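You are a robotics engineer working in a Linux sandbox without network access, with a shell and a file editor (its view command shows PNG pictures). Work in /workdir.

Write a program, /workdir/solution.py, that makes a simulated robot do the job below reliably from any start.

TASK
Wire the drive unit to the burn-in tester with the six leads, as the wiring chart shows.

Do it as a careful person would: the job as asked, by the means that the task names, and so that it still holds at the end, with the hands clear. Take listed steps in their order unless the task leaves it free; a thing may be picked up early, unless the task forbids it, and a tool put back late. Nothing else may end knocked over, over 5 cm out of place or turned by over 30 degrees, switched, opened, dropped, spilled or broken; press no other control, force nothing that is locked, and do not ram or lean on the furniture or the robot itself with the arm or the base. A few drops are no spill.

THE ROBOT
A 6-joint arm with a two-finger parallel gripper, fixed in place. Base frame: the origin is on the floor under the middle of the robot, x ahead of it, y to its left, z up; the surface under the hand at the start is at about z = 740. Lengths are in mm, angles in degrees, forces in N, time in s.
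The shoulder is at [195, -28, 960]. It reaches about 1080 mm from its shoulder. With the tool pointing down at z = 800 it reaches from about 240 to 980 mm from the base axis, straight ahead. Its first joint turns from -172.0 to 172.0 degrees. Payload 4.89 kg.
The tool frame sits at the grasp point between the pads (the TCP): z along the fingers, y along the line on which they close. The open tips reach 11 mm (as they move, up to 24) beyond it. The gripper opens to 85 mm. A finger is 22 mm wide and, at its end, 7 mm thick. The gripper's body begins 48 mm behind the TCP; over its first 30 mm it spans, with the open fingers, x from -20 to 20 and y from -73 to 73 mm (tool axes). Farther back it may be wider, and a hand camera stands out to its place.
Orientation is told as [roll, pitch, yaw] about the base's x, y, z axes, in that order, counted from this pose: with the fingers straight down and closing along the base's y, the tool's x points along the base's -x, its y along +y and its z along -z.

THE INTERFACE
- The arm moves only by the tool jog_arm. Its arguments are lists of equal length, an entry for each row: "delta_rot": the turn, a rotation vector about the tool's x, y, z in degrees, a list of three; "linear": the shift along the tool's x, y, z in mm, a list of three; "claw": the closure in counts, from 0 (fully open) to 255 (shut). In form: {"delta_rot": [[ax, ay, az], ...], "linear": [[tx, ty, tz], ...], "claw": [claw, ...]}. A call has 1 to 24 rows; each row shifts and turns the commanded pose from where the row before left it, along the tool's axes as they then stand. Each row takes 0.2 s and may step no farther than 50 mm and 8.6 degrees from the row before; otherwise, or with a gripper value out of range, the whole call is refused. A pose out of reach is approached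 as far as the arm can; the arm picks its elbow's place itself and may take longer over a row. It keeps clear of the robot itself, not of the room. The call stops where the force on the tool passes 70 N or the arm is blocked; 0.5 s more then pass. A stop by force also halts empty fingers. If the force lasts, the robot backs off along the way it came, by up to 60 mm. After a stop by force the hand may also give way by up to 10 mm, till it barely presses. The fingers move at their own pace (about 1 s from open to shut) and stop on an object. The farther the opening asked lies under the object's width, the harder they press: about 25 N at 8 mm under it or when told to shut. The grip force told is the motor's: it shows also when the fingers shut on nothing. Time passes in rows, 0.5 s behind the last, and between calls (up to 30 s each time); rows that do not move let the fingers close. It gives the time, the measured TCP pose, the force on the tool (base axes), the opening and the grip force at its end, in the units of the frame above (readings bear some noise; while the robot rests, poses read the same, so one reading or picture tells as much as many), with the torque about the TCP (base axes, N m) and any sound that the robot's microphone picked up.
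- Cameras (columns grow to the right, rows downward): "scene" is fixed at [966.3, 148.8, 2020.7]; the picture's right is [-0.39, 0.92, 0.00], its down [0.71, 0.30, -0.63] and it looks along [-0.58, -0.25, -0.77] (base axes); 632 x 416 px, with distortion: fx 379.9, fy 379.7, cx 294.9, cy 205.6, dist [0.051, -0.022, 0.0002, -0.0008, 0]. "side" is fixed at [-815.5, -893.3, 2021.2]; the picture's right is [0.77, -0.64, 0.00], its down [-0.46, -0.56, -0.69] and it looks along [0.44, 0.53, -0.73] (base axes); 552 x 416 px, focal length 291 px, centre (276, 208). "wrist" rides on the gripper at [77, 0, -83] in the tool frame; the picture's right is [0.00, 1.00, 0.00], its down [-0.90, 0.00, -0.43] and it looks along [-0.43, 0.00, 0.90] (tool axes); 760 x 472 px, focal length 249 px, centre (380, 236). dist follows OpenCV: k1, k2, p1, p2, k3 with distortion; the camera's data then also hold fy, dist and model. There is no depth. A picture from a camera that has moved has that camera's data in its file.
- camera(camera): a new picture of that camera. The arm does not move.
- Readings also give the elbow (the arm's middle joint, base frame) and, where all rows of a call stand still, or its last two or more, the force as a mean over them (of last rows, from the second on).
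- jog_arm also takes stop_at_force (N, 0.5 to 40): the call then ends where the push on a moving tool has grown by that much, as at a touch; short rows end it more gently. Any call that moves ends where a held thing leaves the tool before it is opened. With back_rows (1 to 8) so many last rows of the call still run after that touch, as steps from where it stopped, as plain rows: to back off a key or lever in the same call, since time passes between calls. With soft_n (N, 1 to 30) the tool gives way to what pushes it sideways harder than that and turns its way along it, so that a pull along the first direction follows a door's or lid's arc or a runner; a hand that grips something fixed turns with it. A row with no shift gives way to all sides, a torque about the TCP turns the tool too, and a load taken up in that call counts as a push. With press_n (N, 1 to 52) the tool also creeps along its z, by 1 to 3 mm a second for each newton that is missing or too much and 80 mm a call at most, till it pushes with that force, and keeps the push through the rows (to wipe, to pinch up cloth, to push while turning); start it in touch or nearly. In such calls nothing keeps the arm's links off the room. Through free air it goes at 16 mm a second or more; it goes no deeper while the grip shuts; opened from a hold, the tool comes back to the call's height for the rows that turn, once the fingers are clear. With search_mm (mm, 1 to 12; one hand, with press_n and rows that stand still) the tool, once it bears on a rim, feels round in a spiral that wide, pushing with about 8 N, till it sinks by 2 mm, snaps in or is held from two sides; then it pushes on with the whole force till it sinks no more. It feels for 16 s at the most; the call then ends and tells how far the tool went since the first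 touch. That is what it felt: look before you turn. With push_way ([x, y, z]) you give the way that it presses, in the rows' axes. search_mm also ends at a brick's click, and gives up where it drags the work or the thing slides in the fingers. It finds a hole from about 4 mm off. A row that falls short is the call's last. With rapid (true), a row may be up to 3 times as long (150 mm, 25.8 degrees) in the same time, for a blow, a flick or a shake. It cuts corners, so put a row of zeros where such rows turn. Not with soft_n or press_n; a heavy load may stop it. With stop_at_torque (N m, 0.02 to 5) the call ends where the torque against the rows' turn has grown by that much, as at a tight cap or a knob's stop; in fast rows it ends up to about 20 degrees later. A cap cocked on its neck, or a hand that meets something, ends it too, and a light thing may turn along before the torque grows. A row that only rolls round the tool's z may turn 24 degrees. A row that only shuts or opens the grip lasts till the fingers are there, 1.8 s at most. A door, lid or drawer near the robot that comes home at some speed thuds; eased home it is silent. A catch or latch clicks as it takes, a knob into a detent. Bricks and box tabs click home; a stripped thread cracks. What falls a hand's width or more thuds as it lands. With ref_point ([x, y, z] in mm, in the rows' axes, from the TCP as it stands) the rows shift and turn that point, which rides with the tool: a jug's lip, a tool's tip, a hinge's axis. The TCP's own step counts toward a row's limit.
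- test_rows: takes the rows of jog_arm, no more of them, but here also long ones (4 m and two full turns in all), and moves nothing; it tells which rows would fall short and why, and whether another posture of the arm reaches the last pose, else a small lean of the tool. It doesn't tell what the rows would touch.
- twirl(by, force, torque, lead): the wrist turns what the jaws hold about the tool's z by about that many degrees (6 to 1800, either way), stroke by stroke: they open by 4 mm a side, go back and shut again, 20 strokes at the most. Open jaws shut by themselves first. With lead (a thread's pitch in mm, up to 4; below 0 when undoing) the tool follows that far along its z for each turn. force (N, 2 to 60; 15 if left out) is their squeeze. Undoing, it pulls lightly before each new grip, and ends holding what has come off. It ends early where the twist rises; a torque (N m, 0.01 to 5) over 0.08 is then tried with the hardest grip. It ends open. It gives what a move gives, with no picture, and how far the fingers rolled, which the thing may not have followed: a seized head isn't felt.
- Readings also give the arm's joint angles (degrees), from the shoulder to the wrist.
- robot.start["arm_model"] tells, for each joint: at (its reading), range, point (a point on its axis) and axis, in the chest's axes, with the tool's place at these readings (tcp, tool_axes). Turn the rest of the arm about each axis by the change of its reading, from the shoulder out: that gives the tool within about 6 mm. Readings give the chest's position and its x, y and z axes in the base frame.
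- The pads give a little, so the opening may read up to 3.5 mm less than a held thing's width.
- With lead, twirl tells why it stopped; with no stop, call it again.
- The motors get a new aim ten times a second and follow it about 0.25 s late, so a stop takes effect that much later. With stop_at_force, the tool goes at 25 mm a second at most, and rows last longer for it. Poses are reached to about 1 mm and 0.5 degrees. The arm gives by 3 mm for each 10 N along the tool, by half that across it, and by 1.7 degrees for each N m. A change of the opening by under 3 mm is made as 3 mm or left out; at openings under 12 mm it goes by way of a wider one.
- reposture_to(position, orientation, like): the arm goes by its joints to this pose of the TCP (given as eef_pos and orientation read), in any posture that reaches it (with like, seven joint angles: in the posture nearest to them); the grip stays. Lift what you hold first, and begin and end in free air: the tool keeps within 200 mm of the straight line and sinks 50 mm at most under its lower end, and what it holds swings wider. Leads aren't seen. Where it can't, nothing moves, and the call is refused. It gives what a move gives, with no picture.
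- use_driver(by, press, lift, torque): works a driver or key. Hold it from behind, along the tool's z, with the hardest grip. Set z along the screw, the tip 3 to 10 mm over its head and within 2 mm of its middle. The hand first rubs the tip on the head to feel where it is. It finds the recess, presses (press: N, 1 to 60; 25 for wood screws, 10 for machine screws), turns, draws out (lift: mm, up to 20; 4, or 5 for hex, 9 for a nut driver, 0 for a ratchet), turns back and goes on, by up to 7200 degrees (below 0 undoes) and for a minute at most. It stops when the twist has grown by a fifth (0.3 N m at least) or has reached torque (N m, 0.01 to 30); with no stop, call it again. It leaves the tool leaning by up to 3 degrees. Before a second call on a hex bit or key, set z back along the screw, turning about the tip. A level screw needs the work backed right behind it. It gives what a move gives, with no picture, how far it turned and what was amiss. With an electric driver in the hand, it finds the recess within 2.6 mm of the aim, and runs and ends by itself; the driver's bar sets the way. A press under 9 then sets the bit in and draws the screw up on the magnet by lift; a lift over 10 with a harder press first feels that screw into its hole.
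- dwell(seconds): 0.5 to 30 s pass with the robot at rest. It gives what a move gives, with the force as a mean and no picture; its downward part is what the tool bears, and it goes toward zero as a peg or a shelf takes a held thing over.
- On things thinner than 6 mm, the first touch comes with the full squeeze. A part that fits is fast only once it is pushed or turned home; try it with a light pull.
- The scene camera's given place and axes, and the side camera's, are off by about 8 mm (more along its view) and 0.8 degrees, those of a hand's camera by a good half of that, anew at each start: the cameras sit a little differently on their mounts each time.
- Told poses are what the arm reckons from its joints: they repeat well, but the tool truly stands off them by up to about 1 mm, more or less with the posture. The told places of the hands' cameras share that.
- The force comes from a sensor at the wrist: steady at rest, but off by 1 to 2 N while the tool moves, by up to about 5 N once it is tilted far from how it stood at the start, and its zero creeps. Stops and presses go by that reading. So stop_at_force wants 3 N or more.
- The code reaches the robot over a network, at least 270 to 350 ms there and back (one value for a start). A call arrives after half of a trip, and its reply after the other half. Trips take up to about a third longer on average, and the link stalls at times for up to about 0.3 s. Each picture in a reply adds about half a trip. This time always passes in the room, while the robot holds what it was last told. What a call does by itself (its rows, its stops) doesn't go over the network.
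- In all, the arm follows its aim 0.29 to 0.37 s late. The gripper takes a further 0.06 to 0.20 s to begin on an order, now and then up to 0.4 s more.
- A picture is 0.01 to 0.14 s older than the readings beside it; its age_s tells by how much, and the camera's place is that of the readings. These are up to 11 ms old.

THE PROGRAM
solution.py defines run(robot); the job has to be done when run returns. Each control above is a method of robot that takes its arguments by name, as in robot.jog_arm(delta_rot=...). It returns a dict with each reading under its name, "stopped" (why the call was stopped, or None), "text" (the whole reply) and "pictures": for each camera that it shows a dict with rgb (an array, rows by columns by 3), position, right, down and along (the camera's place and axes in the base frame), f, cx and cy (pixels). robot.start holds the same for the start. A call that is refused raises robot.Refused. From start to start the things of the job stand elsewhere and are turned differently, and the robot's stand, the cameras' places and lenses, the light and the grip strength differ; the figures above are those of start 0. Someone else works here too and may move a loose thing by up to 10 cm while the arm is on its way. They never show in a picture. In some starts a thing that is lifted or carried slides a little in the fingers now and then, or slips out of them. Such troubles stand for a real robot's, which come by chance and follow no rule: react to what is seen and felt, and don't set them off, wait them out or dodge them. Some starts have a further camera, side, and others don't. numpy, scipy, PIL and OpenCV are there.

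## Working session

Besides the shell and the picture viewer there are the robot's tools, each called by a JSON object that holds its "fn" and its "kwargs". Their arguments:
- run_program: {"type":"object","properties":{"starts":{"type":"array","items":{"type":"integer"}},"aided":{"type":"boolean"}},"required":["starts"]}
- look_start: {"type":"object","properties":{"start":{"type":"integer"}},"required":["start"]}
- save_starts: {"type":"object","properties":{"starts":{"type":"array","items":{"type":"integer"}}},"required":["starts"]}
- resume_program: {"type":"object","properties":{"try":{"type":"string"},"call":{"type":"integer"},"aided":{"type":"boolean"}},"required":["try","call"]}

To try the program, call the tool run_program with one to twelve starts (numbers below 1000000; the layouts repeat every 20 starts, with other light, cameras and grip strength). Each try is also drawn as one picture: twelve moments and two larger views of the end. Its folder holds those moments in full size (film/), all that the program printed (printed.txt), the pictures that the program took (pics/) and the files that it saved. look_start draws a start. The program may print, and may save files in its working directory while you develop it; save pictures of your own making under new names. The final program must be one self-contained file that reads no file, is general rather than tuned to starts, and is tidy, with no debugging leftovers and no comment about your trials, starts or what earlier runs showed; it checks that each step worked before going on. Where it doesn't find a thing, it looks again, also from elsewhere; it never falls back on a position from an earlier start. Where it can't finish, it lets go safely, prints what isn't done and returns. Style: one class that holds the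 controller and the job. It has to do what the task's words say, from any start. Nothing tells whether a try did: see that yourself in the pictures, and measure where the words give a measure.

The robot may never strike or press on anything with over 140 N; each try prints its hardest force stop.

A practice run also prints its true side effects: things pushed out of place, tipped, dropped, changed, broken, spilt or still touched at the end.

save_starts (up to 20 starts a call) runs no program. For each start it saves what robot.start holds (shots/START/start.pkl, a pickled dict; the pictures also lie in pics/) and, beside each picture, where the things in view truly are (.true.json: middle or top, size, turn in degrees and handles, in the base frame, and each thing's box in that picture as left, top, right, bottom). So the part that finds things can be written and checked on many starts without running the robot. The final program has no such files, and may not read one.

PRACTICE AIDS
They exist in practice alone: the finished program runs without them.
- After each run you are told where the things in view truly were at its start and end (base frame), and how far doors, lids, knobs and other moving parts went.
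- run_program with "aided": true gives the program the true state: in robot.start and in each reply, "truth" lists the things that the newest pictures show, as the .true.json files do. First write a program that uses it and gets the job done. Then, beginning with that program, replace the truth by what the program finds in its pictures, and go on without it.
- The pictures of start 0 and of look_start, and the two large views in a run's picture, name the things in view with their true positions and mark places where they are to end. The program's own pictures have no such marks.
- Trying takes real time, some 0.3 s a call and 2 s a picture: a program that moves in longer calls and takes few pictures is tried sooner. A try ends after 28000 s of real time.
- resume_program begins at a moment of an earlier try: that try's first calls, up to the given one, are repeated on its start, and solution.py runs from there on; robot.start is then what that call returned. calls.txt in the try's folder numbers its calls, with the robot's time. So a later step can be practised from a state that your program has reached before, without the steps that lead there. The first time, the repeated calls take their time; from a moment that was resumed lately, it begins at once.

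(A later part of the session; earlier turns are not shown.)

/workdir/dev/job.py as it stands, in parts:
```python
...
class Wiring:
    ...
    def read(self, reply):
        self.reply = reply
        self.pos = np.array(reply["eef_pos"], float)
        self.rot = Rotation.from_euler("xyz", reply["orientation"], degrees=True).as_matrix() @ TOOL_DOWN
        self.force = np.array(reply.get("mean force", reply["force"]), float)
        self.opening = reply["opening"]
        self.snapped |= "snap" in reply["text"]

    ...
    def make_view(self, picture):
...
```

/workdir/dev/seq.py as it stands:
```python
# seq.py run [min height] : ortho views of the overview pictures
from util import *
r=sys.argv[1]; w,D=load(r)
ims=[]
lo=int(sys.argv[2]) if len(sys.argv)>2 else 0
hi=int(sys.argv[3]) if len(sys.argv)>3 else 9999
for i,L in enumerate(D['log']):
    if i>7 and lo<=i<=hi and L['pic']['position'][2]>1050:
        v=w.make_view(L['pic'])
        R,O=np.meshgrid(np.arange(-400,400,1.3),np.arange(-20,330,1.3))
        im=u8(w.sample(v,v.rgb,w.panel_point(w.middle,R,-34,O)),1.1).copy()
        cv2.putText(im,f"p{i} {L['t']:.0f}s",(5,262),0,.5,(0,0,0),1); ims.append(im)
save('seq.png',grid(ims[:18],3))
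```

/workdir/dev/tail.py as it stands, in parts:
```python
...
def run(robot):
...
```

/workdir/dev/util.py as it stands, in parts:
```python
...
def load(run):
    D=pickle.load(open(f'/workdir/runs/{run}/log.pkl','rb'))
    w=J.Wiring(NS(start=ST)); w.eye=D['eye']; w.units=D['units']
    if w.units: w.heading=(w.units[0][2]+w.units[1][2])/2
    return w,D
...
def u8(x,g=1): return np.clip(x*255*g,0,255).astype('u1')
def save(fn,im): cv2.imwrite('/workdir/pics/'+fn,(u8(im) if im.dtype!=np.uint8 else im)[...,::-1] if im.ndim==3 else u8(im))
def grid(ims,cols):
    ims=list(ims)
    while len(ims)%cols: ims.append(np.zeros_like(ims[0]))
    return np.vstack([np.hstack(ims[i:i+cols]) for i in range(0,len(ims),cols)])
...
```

```bash
cd /workdir/dev
cat > brief.py <<'E'
import sys,re
for r in sys.argv[1:]:
    print('==',r)
    line=''
    for l in open(f'/workdir/runs/{r}/notes.txt').read().split('\n')[1:]:
        t=l.split()
        if len(t)<4: continue
        k=t[3]; rest=' '.join(t[4:]); n=re.findall(r'-?\d+\.?\d*|True|False',rest)
        if k=='plug':
            print(line); m=re.match(r'\[(\w+) \[.*?\] (\S+) (\S+)\] (\d) (.*)',rest)
            near=re.findall(r'\] (\S+) (\S+)\]',m[5])
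            line=f"{t[0]} {t[1]} {t[2]} {m[1]}{m[4]} h{float(m[2])+45:.0f} s{m[3]}/{'/'.join(x[1].rstrip(']') for x in near)}"
        elif k=='order': pass
        elif k=='crowding': line+=f' cr{float(n[0]):.0f}' if float(n[0]) else ''
        elif k=='pre': line+=f' pre({n[0]},{float(n[1]):.0f},{float(n[2]):.1f})'
        elif k=='down': line+=f' dn{float(n[2]):.1f}'
        elif k=='grip': line+=f' g{n[0]}'
        elif k=='stage': line+=f' st{n[0]}'+('N' if n[4]=='True' else '')+(f'F{max(abs(float(x)) for x in n[1:4]):.0f}' if max(abs(float(x)) for x in n[1:4])>3 else '')
        elif k=='front': pass
        elif k=='push': line+=f' push{float(n[0]):.1f}'+('+' if n[1]=='True' else '-')
        elif k=='draw': line+=' DRAW '+(rest.split('] ',2)[2].split()[0].strip('[') )
        elif k=='drawn': line+=' drawn'+('' if sum(abs(float(x)) for x in n[:3])<8 else ' SHORT')+f' {n[3]}'
        else: line+=f' {k.upper()} {rest[:70]}'
    print(line)
E
python brief.py 010_start1 010_start12 010_start0 010_start8
```

```text
== 010_start1

31s p9 c19 blue0 h10 s0.83/0.90 pre(0.85,2,-0.7) dn2.3 g12.5 st12.5 push16.3+
60s p15 c37 blue1 h-42 s0.82/0.89 pre(0.86,2,-0.8) dn2.1 g12.5 st12.5 push16.6+
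89s p21 c55 red0 h11 s0.83/0.91 pre(0.87,2,0.4) dn2.2 g12.5 st12.5 push15.9+
119s p27 c73 red1 h-17 s0.83/0.90 pre(0.87,3,0.2) dn2.1 g12.0 st12.0N push16.1+
146s p33 c91 green1 h7 s0.81/0.89 pre(0.85,3,-0.5) dn2.1 g13.9 st13.9 push11.1+
175s p39 c109 green0 h16 s0.80/0.89 cr91 DRAW 18.8 dn5.6 PINCH 0.00
195s p43 c122 green0 h21 s0.82/0.89 cr16 pre(0.84,4,0.6) dn2.1 g13.9 st13.9 push19.8- HOME 0 7.4 False 13.9
232s p49 c144 white0 h32 s0.81/0.91 pre(0.87,4,-1.0) dn2.0 g13.9 st13.9 push12.1+
263s p55 c162 white1 h-40 s0.79/0.91 cr129 DRAW 13.9 dn2.1 PINCH 3.10 drawn 3.10
291s p60 c177 white1 h-55 s0.86/0.92 pre(0.87,4,-0.9) dn2.2 g13.9 st13.9 push11.9+
321s p66 c195 black1 h-33 s0.69/0.63 pre(0.73,2,-1.6) dn2.1 g12.5 st12.5 push16.1+
352s p72 c213 black0 h53 s0.61/0.62 cr1000 DRAW 9.7 dn4.2 PINCH 3.10 drawn 3.10
378s p77 c228 black0 h65 s0.62/0.65 pre(0.81,2,0.8) dn2.0 g11.5 st11.5 push16.1+
410s p83 c246 yellow1 h14 s0.77/0.87 cr53 DRAW 2.71 dn2.2 PINCH 3.10 drawn SHORT 3.10
436s p88 c261 yellow1 h5 s0.84/0.91 pre(0.84,3,0.3) dn2.2 g12.5 st12.5N push16.8+
466s p94 c279 yellow0 h70 s0.86/0.91 cr2 pre(0.86,2,0.0) dn2.0 g12.0 st12.0 push17.2+
496s p100 c297 green0 h116 s0.31/0.36 cr198 DRAW 8.0 dn2.5 PINCH 0.00
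514s p104 c310 green0 h-27 s0.76/
521s p106 c314 green0 h-26 s0.76/
527s p108 c318 green0 h-26 s0.76/
533s p110 c322 green0 h-26 s0.76/
539s p112 c326 green0 h-25 s0.75/
545s p114 c330 green0 h-25 s0.76/
551s p116 c334 green0 h-26 s0.76/
557s p118 c338 green0 h-27 s0.75/
563s p120 c342 green0 h-26 s0.76/
== 010_start12

32s p9 c19 green1 h14 s0.83/0.89 cr20 DRAW 2.62 dn1.9 PINCH 3.10 drawn 3.10
60s p14 c34 green1 h67 s0.83/0.89 pre(0.81,6,-0.2) dn1.7 g13.9 st13.9N push0.1- SEARCH 12.9 True 13.9 [8.9 -9.3 -1.03]
97s p20 c53 green0 h57 s0.84/0.89 pre(0.85,4,0.6) dn1.4 g13.9 st13.9 push11.7+
128s p26 c71 white0 h-31 s0.84/0.92 pre(0.86,3,0.6) dn1.6 g13.9 st13.9 push12.3+
161s p32 c89 white1 h-70 s0.83/0.92 pre(0.85,4,1.7) dn1.6 g13.9 st13.9 push12.3+
194s p38 c107 black1 h-17 s0.70/0.65 pre(0.77,2,1.3) dn1.8 g12.2 st12.2 push16.4+
226s p44 c125 black0 h66 s0.60/0.67 pre(0.79,2,-0.7) dn1.8 g11.6 st11.6 push16.4+
257s p50 c143 red0 h-22 s0.84/0.91 pre(0.87,4,0.9) dn1.8 g12.2 st12.2 push16.0+
288s p56 c161 red1 h-70 s0.43/0.60 cr258 DRAW 17.9 dn5.3 PINCH 3.10 drawn 3.10
322s p61 c177 red1 h-30 s0.52/0.50 cr181 DRAW 7.2 dn2.0 PINCH 2.40 drawn 2.70
354s p66 c193 red1 h-89 s0.87/0.91 cr12 pre(0.88,3,0.5) dn3.8
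372s p69 c203 red1 h-88 s0.88/0.90 cr9 pre(0.88,2,-0.3) dn2.6
391s p72 c213 red1 h-88 s0.86/0.91 cr2 pre(0.88,3,0.9) dn1.8 g15.0
416s p76 c225 red1 h-91 s0.88/0.91 cr0 pre(0.87,3,0.3) dn1.7 g15.0
438s p80 c237 red1 h-92 s0.87/0.91 pre(0.87,2,0.8) dn1.8 g15.0
464s p84 c249 red1 h-94 s0.86/0.91 pre(0.88,3,-0.2) dn1.7 g15.0
490s p88 c261 red1 h-94 s0.87/0.91 cr1 pre(0.88,3,-0.1) dn1.8 g15.0
516s p92 c273 red1 h-95 s0.87/0.90 cr1 pre(0.88,3,1.8) dn1.7 g15.0
538s p96 c285 red1 h-96 s0.87/0.91 pre(0.88,4,0.5) dn1.8 g11.6 st11.6N push15.0+
570s p102 c303 blue1 h96 s0.85/0.89 pre(0.86,2,0.9) dn1.7 g11.6 st11.6 push16.3+
602s p108 c321 blue0 h110 s0.86/0.88 pre(0.86,2,-0.3) dn1.6 g11.6 st11.6 push16.7+
634s p114 c339 yellow1 h-8 s0.83/0.90 pre(0.84,3,1.1) dn1.7 g12.2 st12.2N push15.8+
665s p120 c357 yellow0 h73 s0.86/0.91 pre(0.87,2,-0.2) dn1.9 g11.6 st11.6 push10.9- HOME 5.1 6.2 True 11.2
== 010_start0

31s p9 c19 blue0 h23 s0.82/0.90 pre(0.85,2,0.6) dn1.8 g12.4 st12.4 push17.0+
62s p15 c37 blue1 h-40 s0.82/0.90 pre(0.87,2,-0.9) dn1.6 g12.1 st12.1 push17.7+
91s p21 c55 green1 h20 s0.80/0.88 pre(0.85,3,0.7) dn1.6 g14.0 st14.0 push11.3+
121s p27 c73 green0 h39 s0.82/0.89 cr79 DRAW 9.7 dn1.7 PINCH 3.60 drawn 3.60
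148s p32 c88 green0 h28 s0.79/0.89 cr36 DRAW 3.71 dn1.7 PINCH 3.20 drawn 3.20
177s p37 c103 green0 h44 s0.83/0.90 pre(0.85,4,1.1) dn1.3 g14.0 st14.0 push1.0- SEARCH 7.7 False 14.0 [4.93 -6.0 1.73] HOME 4.30 9.3 True 14.0
222s p43 c126 yellow1 h-10 s0.85/0.90 pre(0.86,2,-0.1) dn1.7 g12.4 st12.4 push16.7+
253s p49 c144 yellow0 h69 s0.85/0.91 pre(0.86,3,1.0) dn1.9 g12.1 st12.4 push16.1+
284s p55 c162 black1 h-29 s0.70/0.71 pre(0.70,2,-0.7) dn1.5 g12.4 st12.4 push16.2+
315s p61 c180 black0 h70 s0.63/0.66 pre(0.78,1,-0.5) dn1.7 g11.5 st11.5 push16.1+
346s p67 c198 red0 h4 s0.75/0.75 cr193 DRAW 3.17 dn1.8 PINCH 3.20 drawn 3.20
374s p72 c214 red0 h-19 s0.87/0.91 pre(0.88,2,0.1) dn1.7 g12.4 st12.4N push17.2+
403s p78 c232 red1 h-162 s0.31/
409s p80 c236 red1 h-162 s0.31/
415s p82 c240 red1 h-162 s0.31/
421s p84 c244 red1 h-163 s0.31/
427s p86 c248 red1 h-158 s0.30/
433s p88 c252 red1 h-158 s0.31/
439s p90 c256 red1 h-163 s0.31/
445s p92 c260 red1 h-158 s0.30/
451s p94 c264 red1 h-162 s0.32/
457s p96 c268 red1 h-162 s0.31/
463s p98 c272 red1 h-163 s0.31/
468s p100 c276 red1 h-159 s0.32/
474s p102 c280 red1 h-162 s0.32/
480s p104 c284 red1 h-159 s0.32/
== 010_start8

32s p9 c19 red0 h-14 s0.85/0.91 pre(0.87,2,0.3) dn1.7 g12.5 st12.5 push15.9+
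64s p15 c37 red1 h-43 s0.85/0.91 pre(0.88,3,1.8) dn1.7 g12.0 st12.0 push15.9+
94s p21 c55 green1 h2 s0.83/0.89 pre(0.86,4,0.2) dn1.9 g13.9 st13.9 push5.6- HOME 6.4 7.1 True 13.9
130s p27 c77 green0 h-2 s0.82/0.89 pre(0.85,3,0.3) dn1.6 g13.9 st13.9 push11.6+
158s p33 c95 blue0 h-27 s0.85/0.89 cr5 pre(0.86,2,0.4) dn1.8 g12.0 st12.0 push15.7+
187s p39 c113 blue1 h-74 s0.86/0.89 pre(0.84,2,-0.1) dn1.8 g11.5 st11.5 push16.0+
220s p45 c131 yellow1 h47 s0.83/0.91 pre(0.83,2,-0.9) dn1.7 g12.5 st12.5 push16.3+
252s p51 c149 yellow0 h48 s0.83/0.89 cr2 pre(0.84,2,-0.2) dn4.2
269s p54 c159 yellow0 h75 s0.82/0.91 cr1000 DRAW 2.17 dn1.7 PINCH 3.10 drawn 3.10
297s p59 c174 yellow0 h73 s0.84/0.91 pre(0.86,2,0.3) dn1.7 g11.5 st11.5 push16.3+
328s p65 c192 white0 h-1 s0.85/0.91 pre(0.89,4,0.8) dn1.6 g13.9 st13.9 push12.1+
359s p71 c210 white1 h-60 s0.87/0.92 pre(0.88,4,0.1) dn1.5 g13.9 st13.9 push12.1+ STOP None [-119.4 -42.8 34.4] [-0.10 0.40 0.30]
391s p77 c228 black0 h16 s0.73/0.69 pre(0.76,2,0.4) dn1.5 g12.5 st12.5 push16.7+
422s p83 c246 black1 h55 s0.67/0.71 cr1000 DRAW 1.50 dn1.9 PINCH 3.10 drawn 3.10
449s p88 c261 black1 h54 s0.69/0.75 pre(0.78,2,-1.1) dn1.7 g12.5 STOP stopped in row 5: the held thing left the tool; the commanded pose is  st0.00
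472s p93 c275 black1 h49 s0.69/0.72 pre(0.79,2,0.7) dn1.8 g12.5 st12.5 push15.6+
```

```bash
cd /workdir/dev && cat > show.py <<'E'
# show.py run cols scale idx...: upright wrist pictures (lower clear part)
from util import *
r=sys.argv[1]; w,D=load(r); cols=int(sys.argv[2]); sc=float(sys.argv[3])
ims=[]
for i in map(int,sys.argv[4:]):
    v=w.make_view(D['log'][i]['pic'])
    hw=int(min(380,930/cols/sc))
    im=u8(v.rgb[40:340,380-hw:380+hw][::-1,::-1],1.1)
    im=cv2.resize(im,None,fx=sc,fy=sc,interpolation=cv2.INTER_CUBIC)
    cv2.putText(im,f"p{i}",(3,14),0,.5,(255,255,0),1); ims.append(im)
save('t1.png',grid(ims,cols))
E
python seq.py 010_start1 30 106; python show.py 010_start1 5 1.6 39 40 41 43 44 45 46 47 49 104; grep -E "^(1[89]|2[0-2]).s" ../runs/010_start1/notes.txt | cut -c1-150
```

```text
185s p41 c115 down [0.17 -0.32 5.6] [0.40 0.60 2.20]
187s p41 c116 pinch 0.00
195s p43 c122 plug [green [625.9 -465.3 745.6] -24.0 0.82] 0 [[green [625.3 -465.4 745.6] -25.0 0.89]]
195s p43 c122 crowding 15.9
199s p44 c124 pre 0.84 4.49 0.64 1.00
202s p44 c126 down [-0.87 -0.18 2.09] [-0.10 0.40 1.70]
204s p45 c128 grip 13.9 [-0.14 -0.13 1.86]
207s p46 c130 stage 13.9 [0.30 -0.20 0.30] False
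209s p47 c132 front 13.9 [-5.2 4.70 2.20] [0.11 -0.69 0.38]
215s p47 c134 push 19.8 False 13.9 [-2.10 1.40 0.40]
223s p47 c138 home 0 7.4 False 13.9
228s p48 c142 order [white yellow black] 0.61 {'yellow': np.int64(1), 'black': np.int64(0), 'white': np.int64(0)}
```

View /workdir/pics/seq.png

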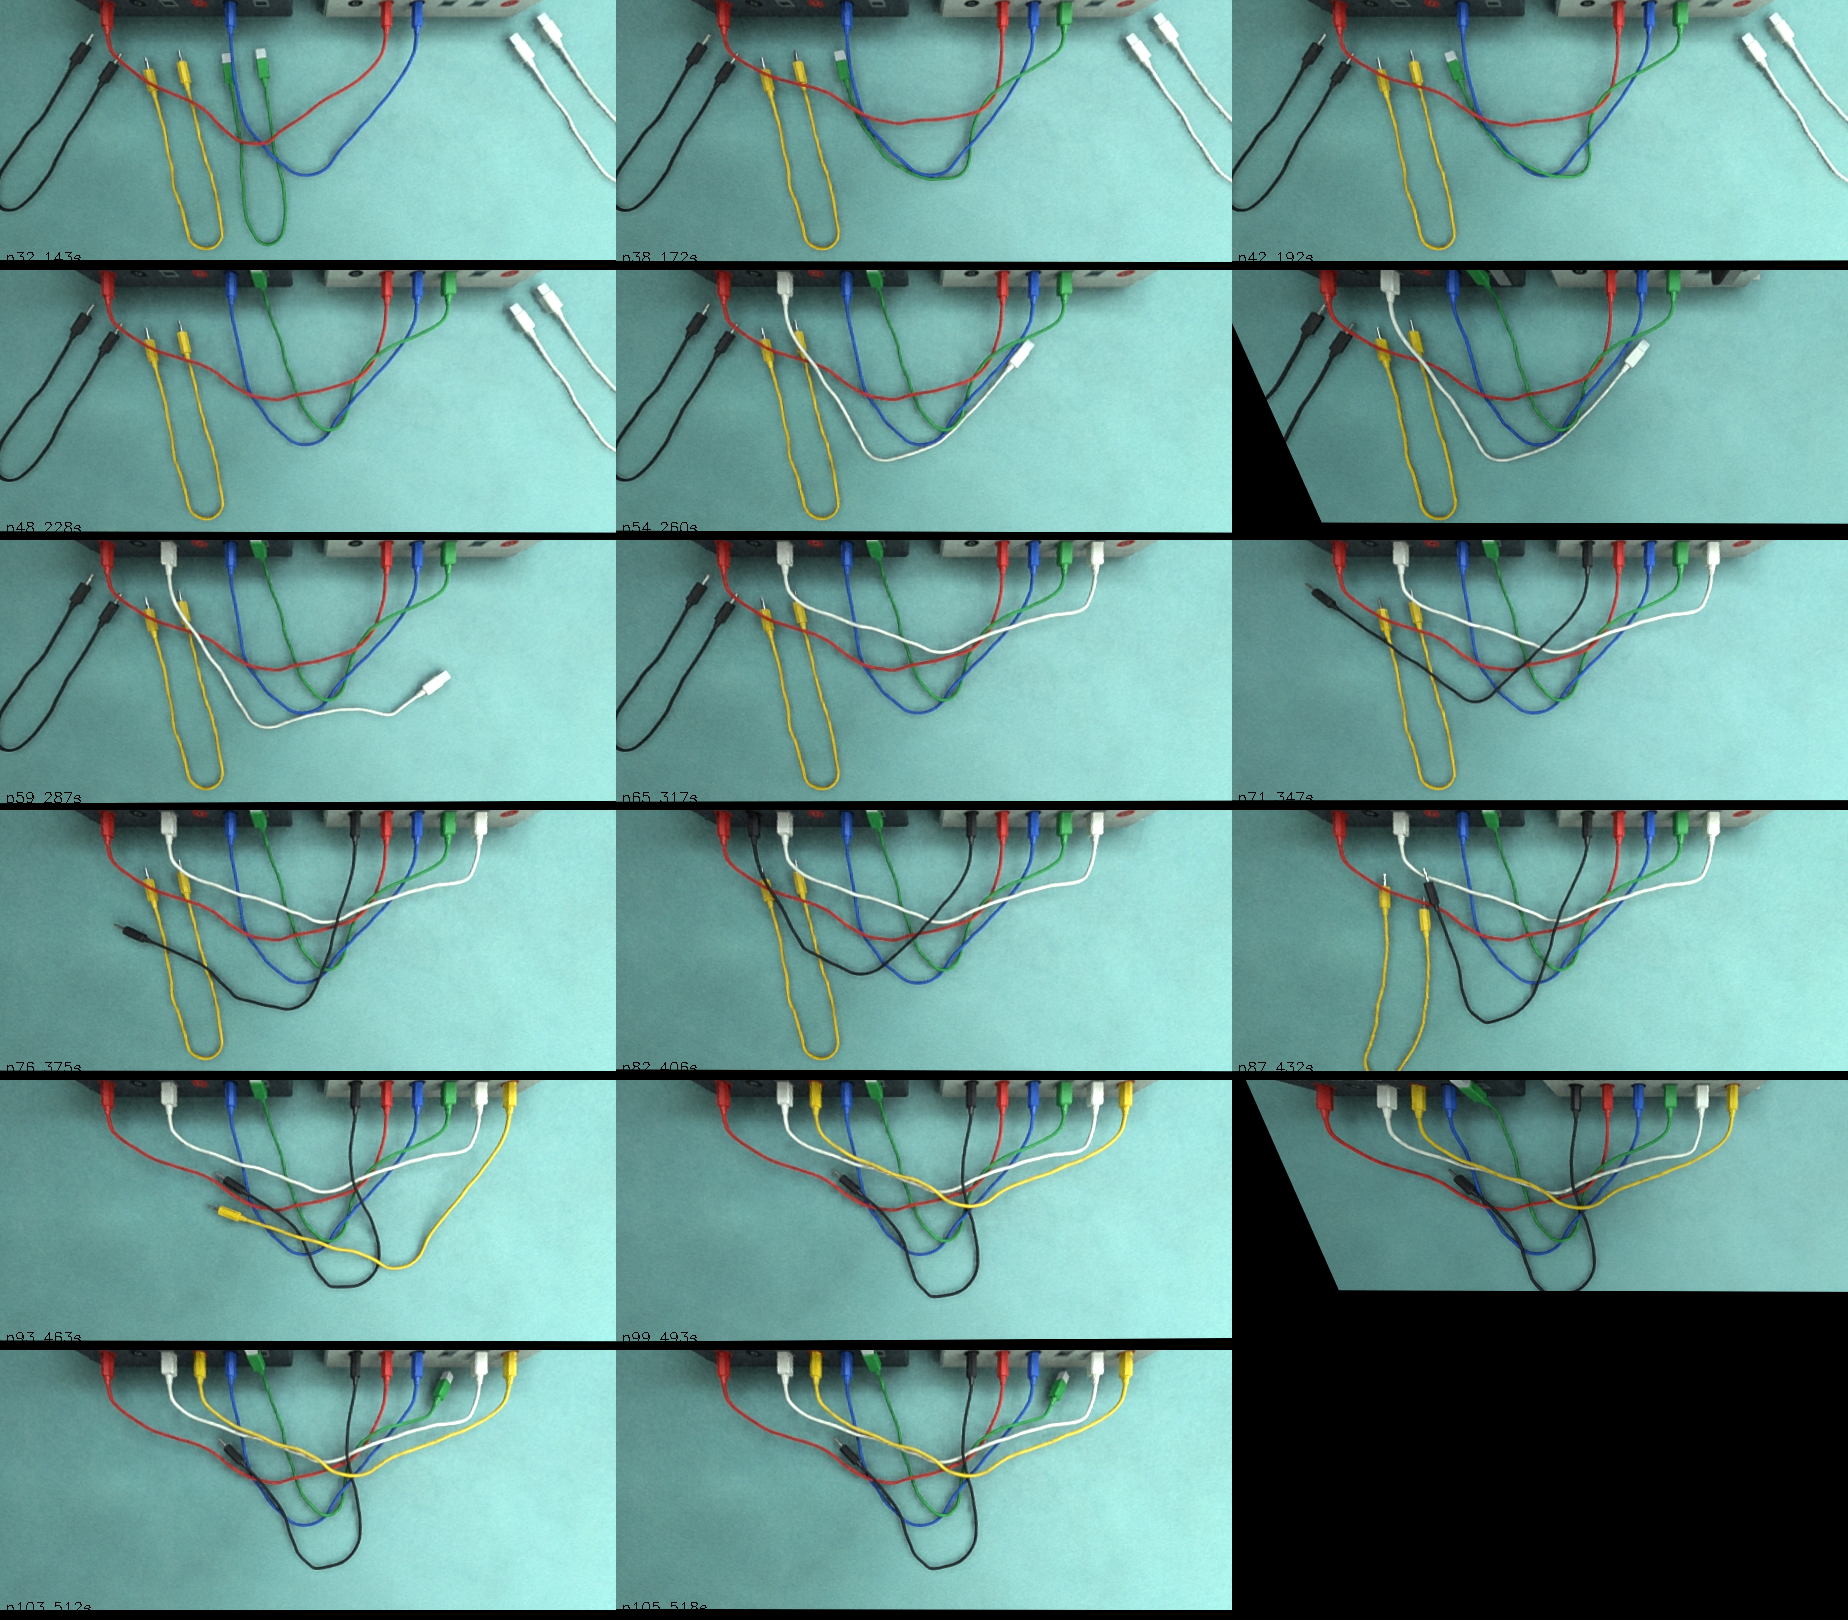

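View /workdir/pics/t1.png

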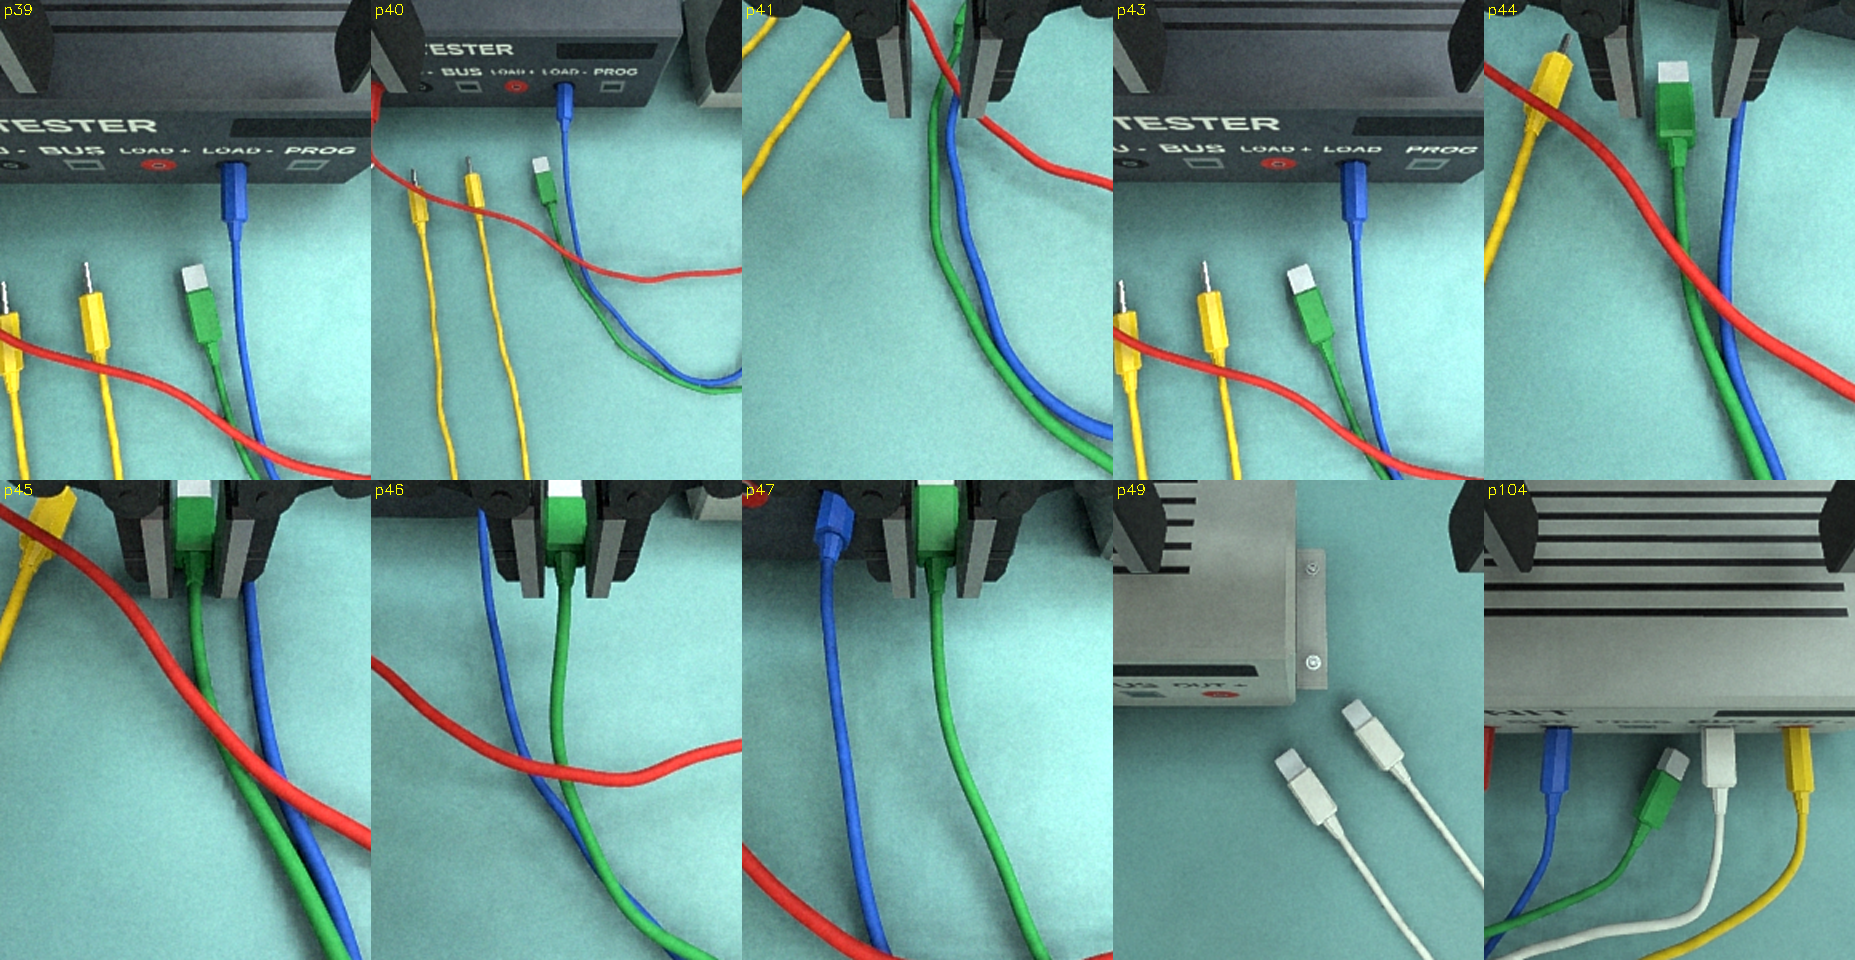

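```bash
cd /workdir/dev && python - <<'E'
import subprocess,cv2,numpy as np
ims=[]
for a in (['010_start0','5','1.6','67','68','71','77','78'],['010_start12','5','1.6','56','57','61','62','66'],['010_start12','5','1.6','72','73','74','75','98']):
    subprocess.run(['python','show.py']+a); ims.append(cv2.imread('../pics/t1.png'))
cv2.imwrite('../pics/t1.png',np.vstack(ims))
E
```

```text
(no output)
```

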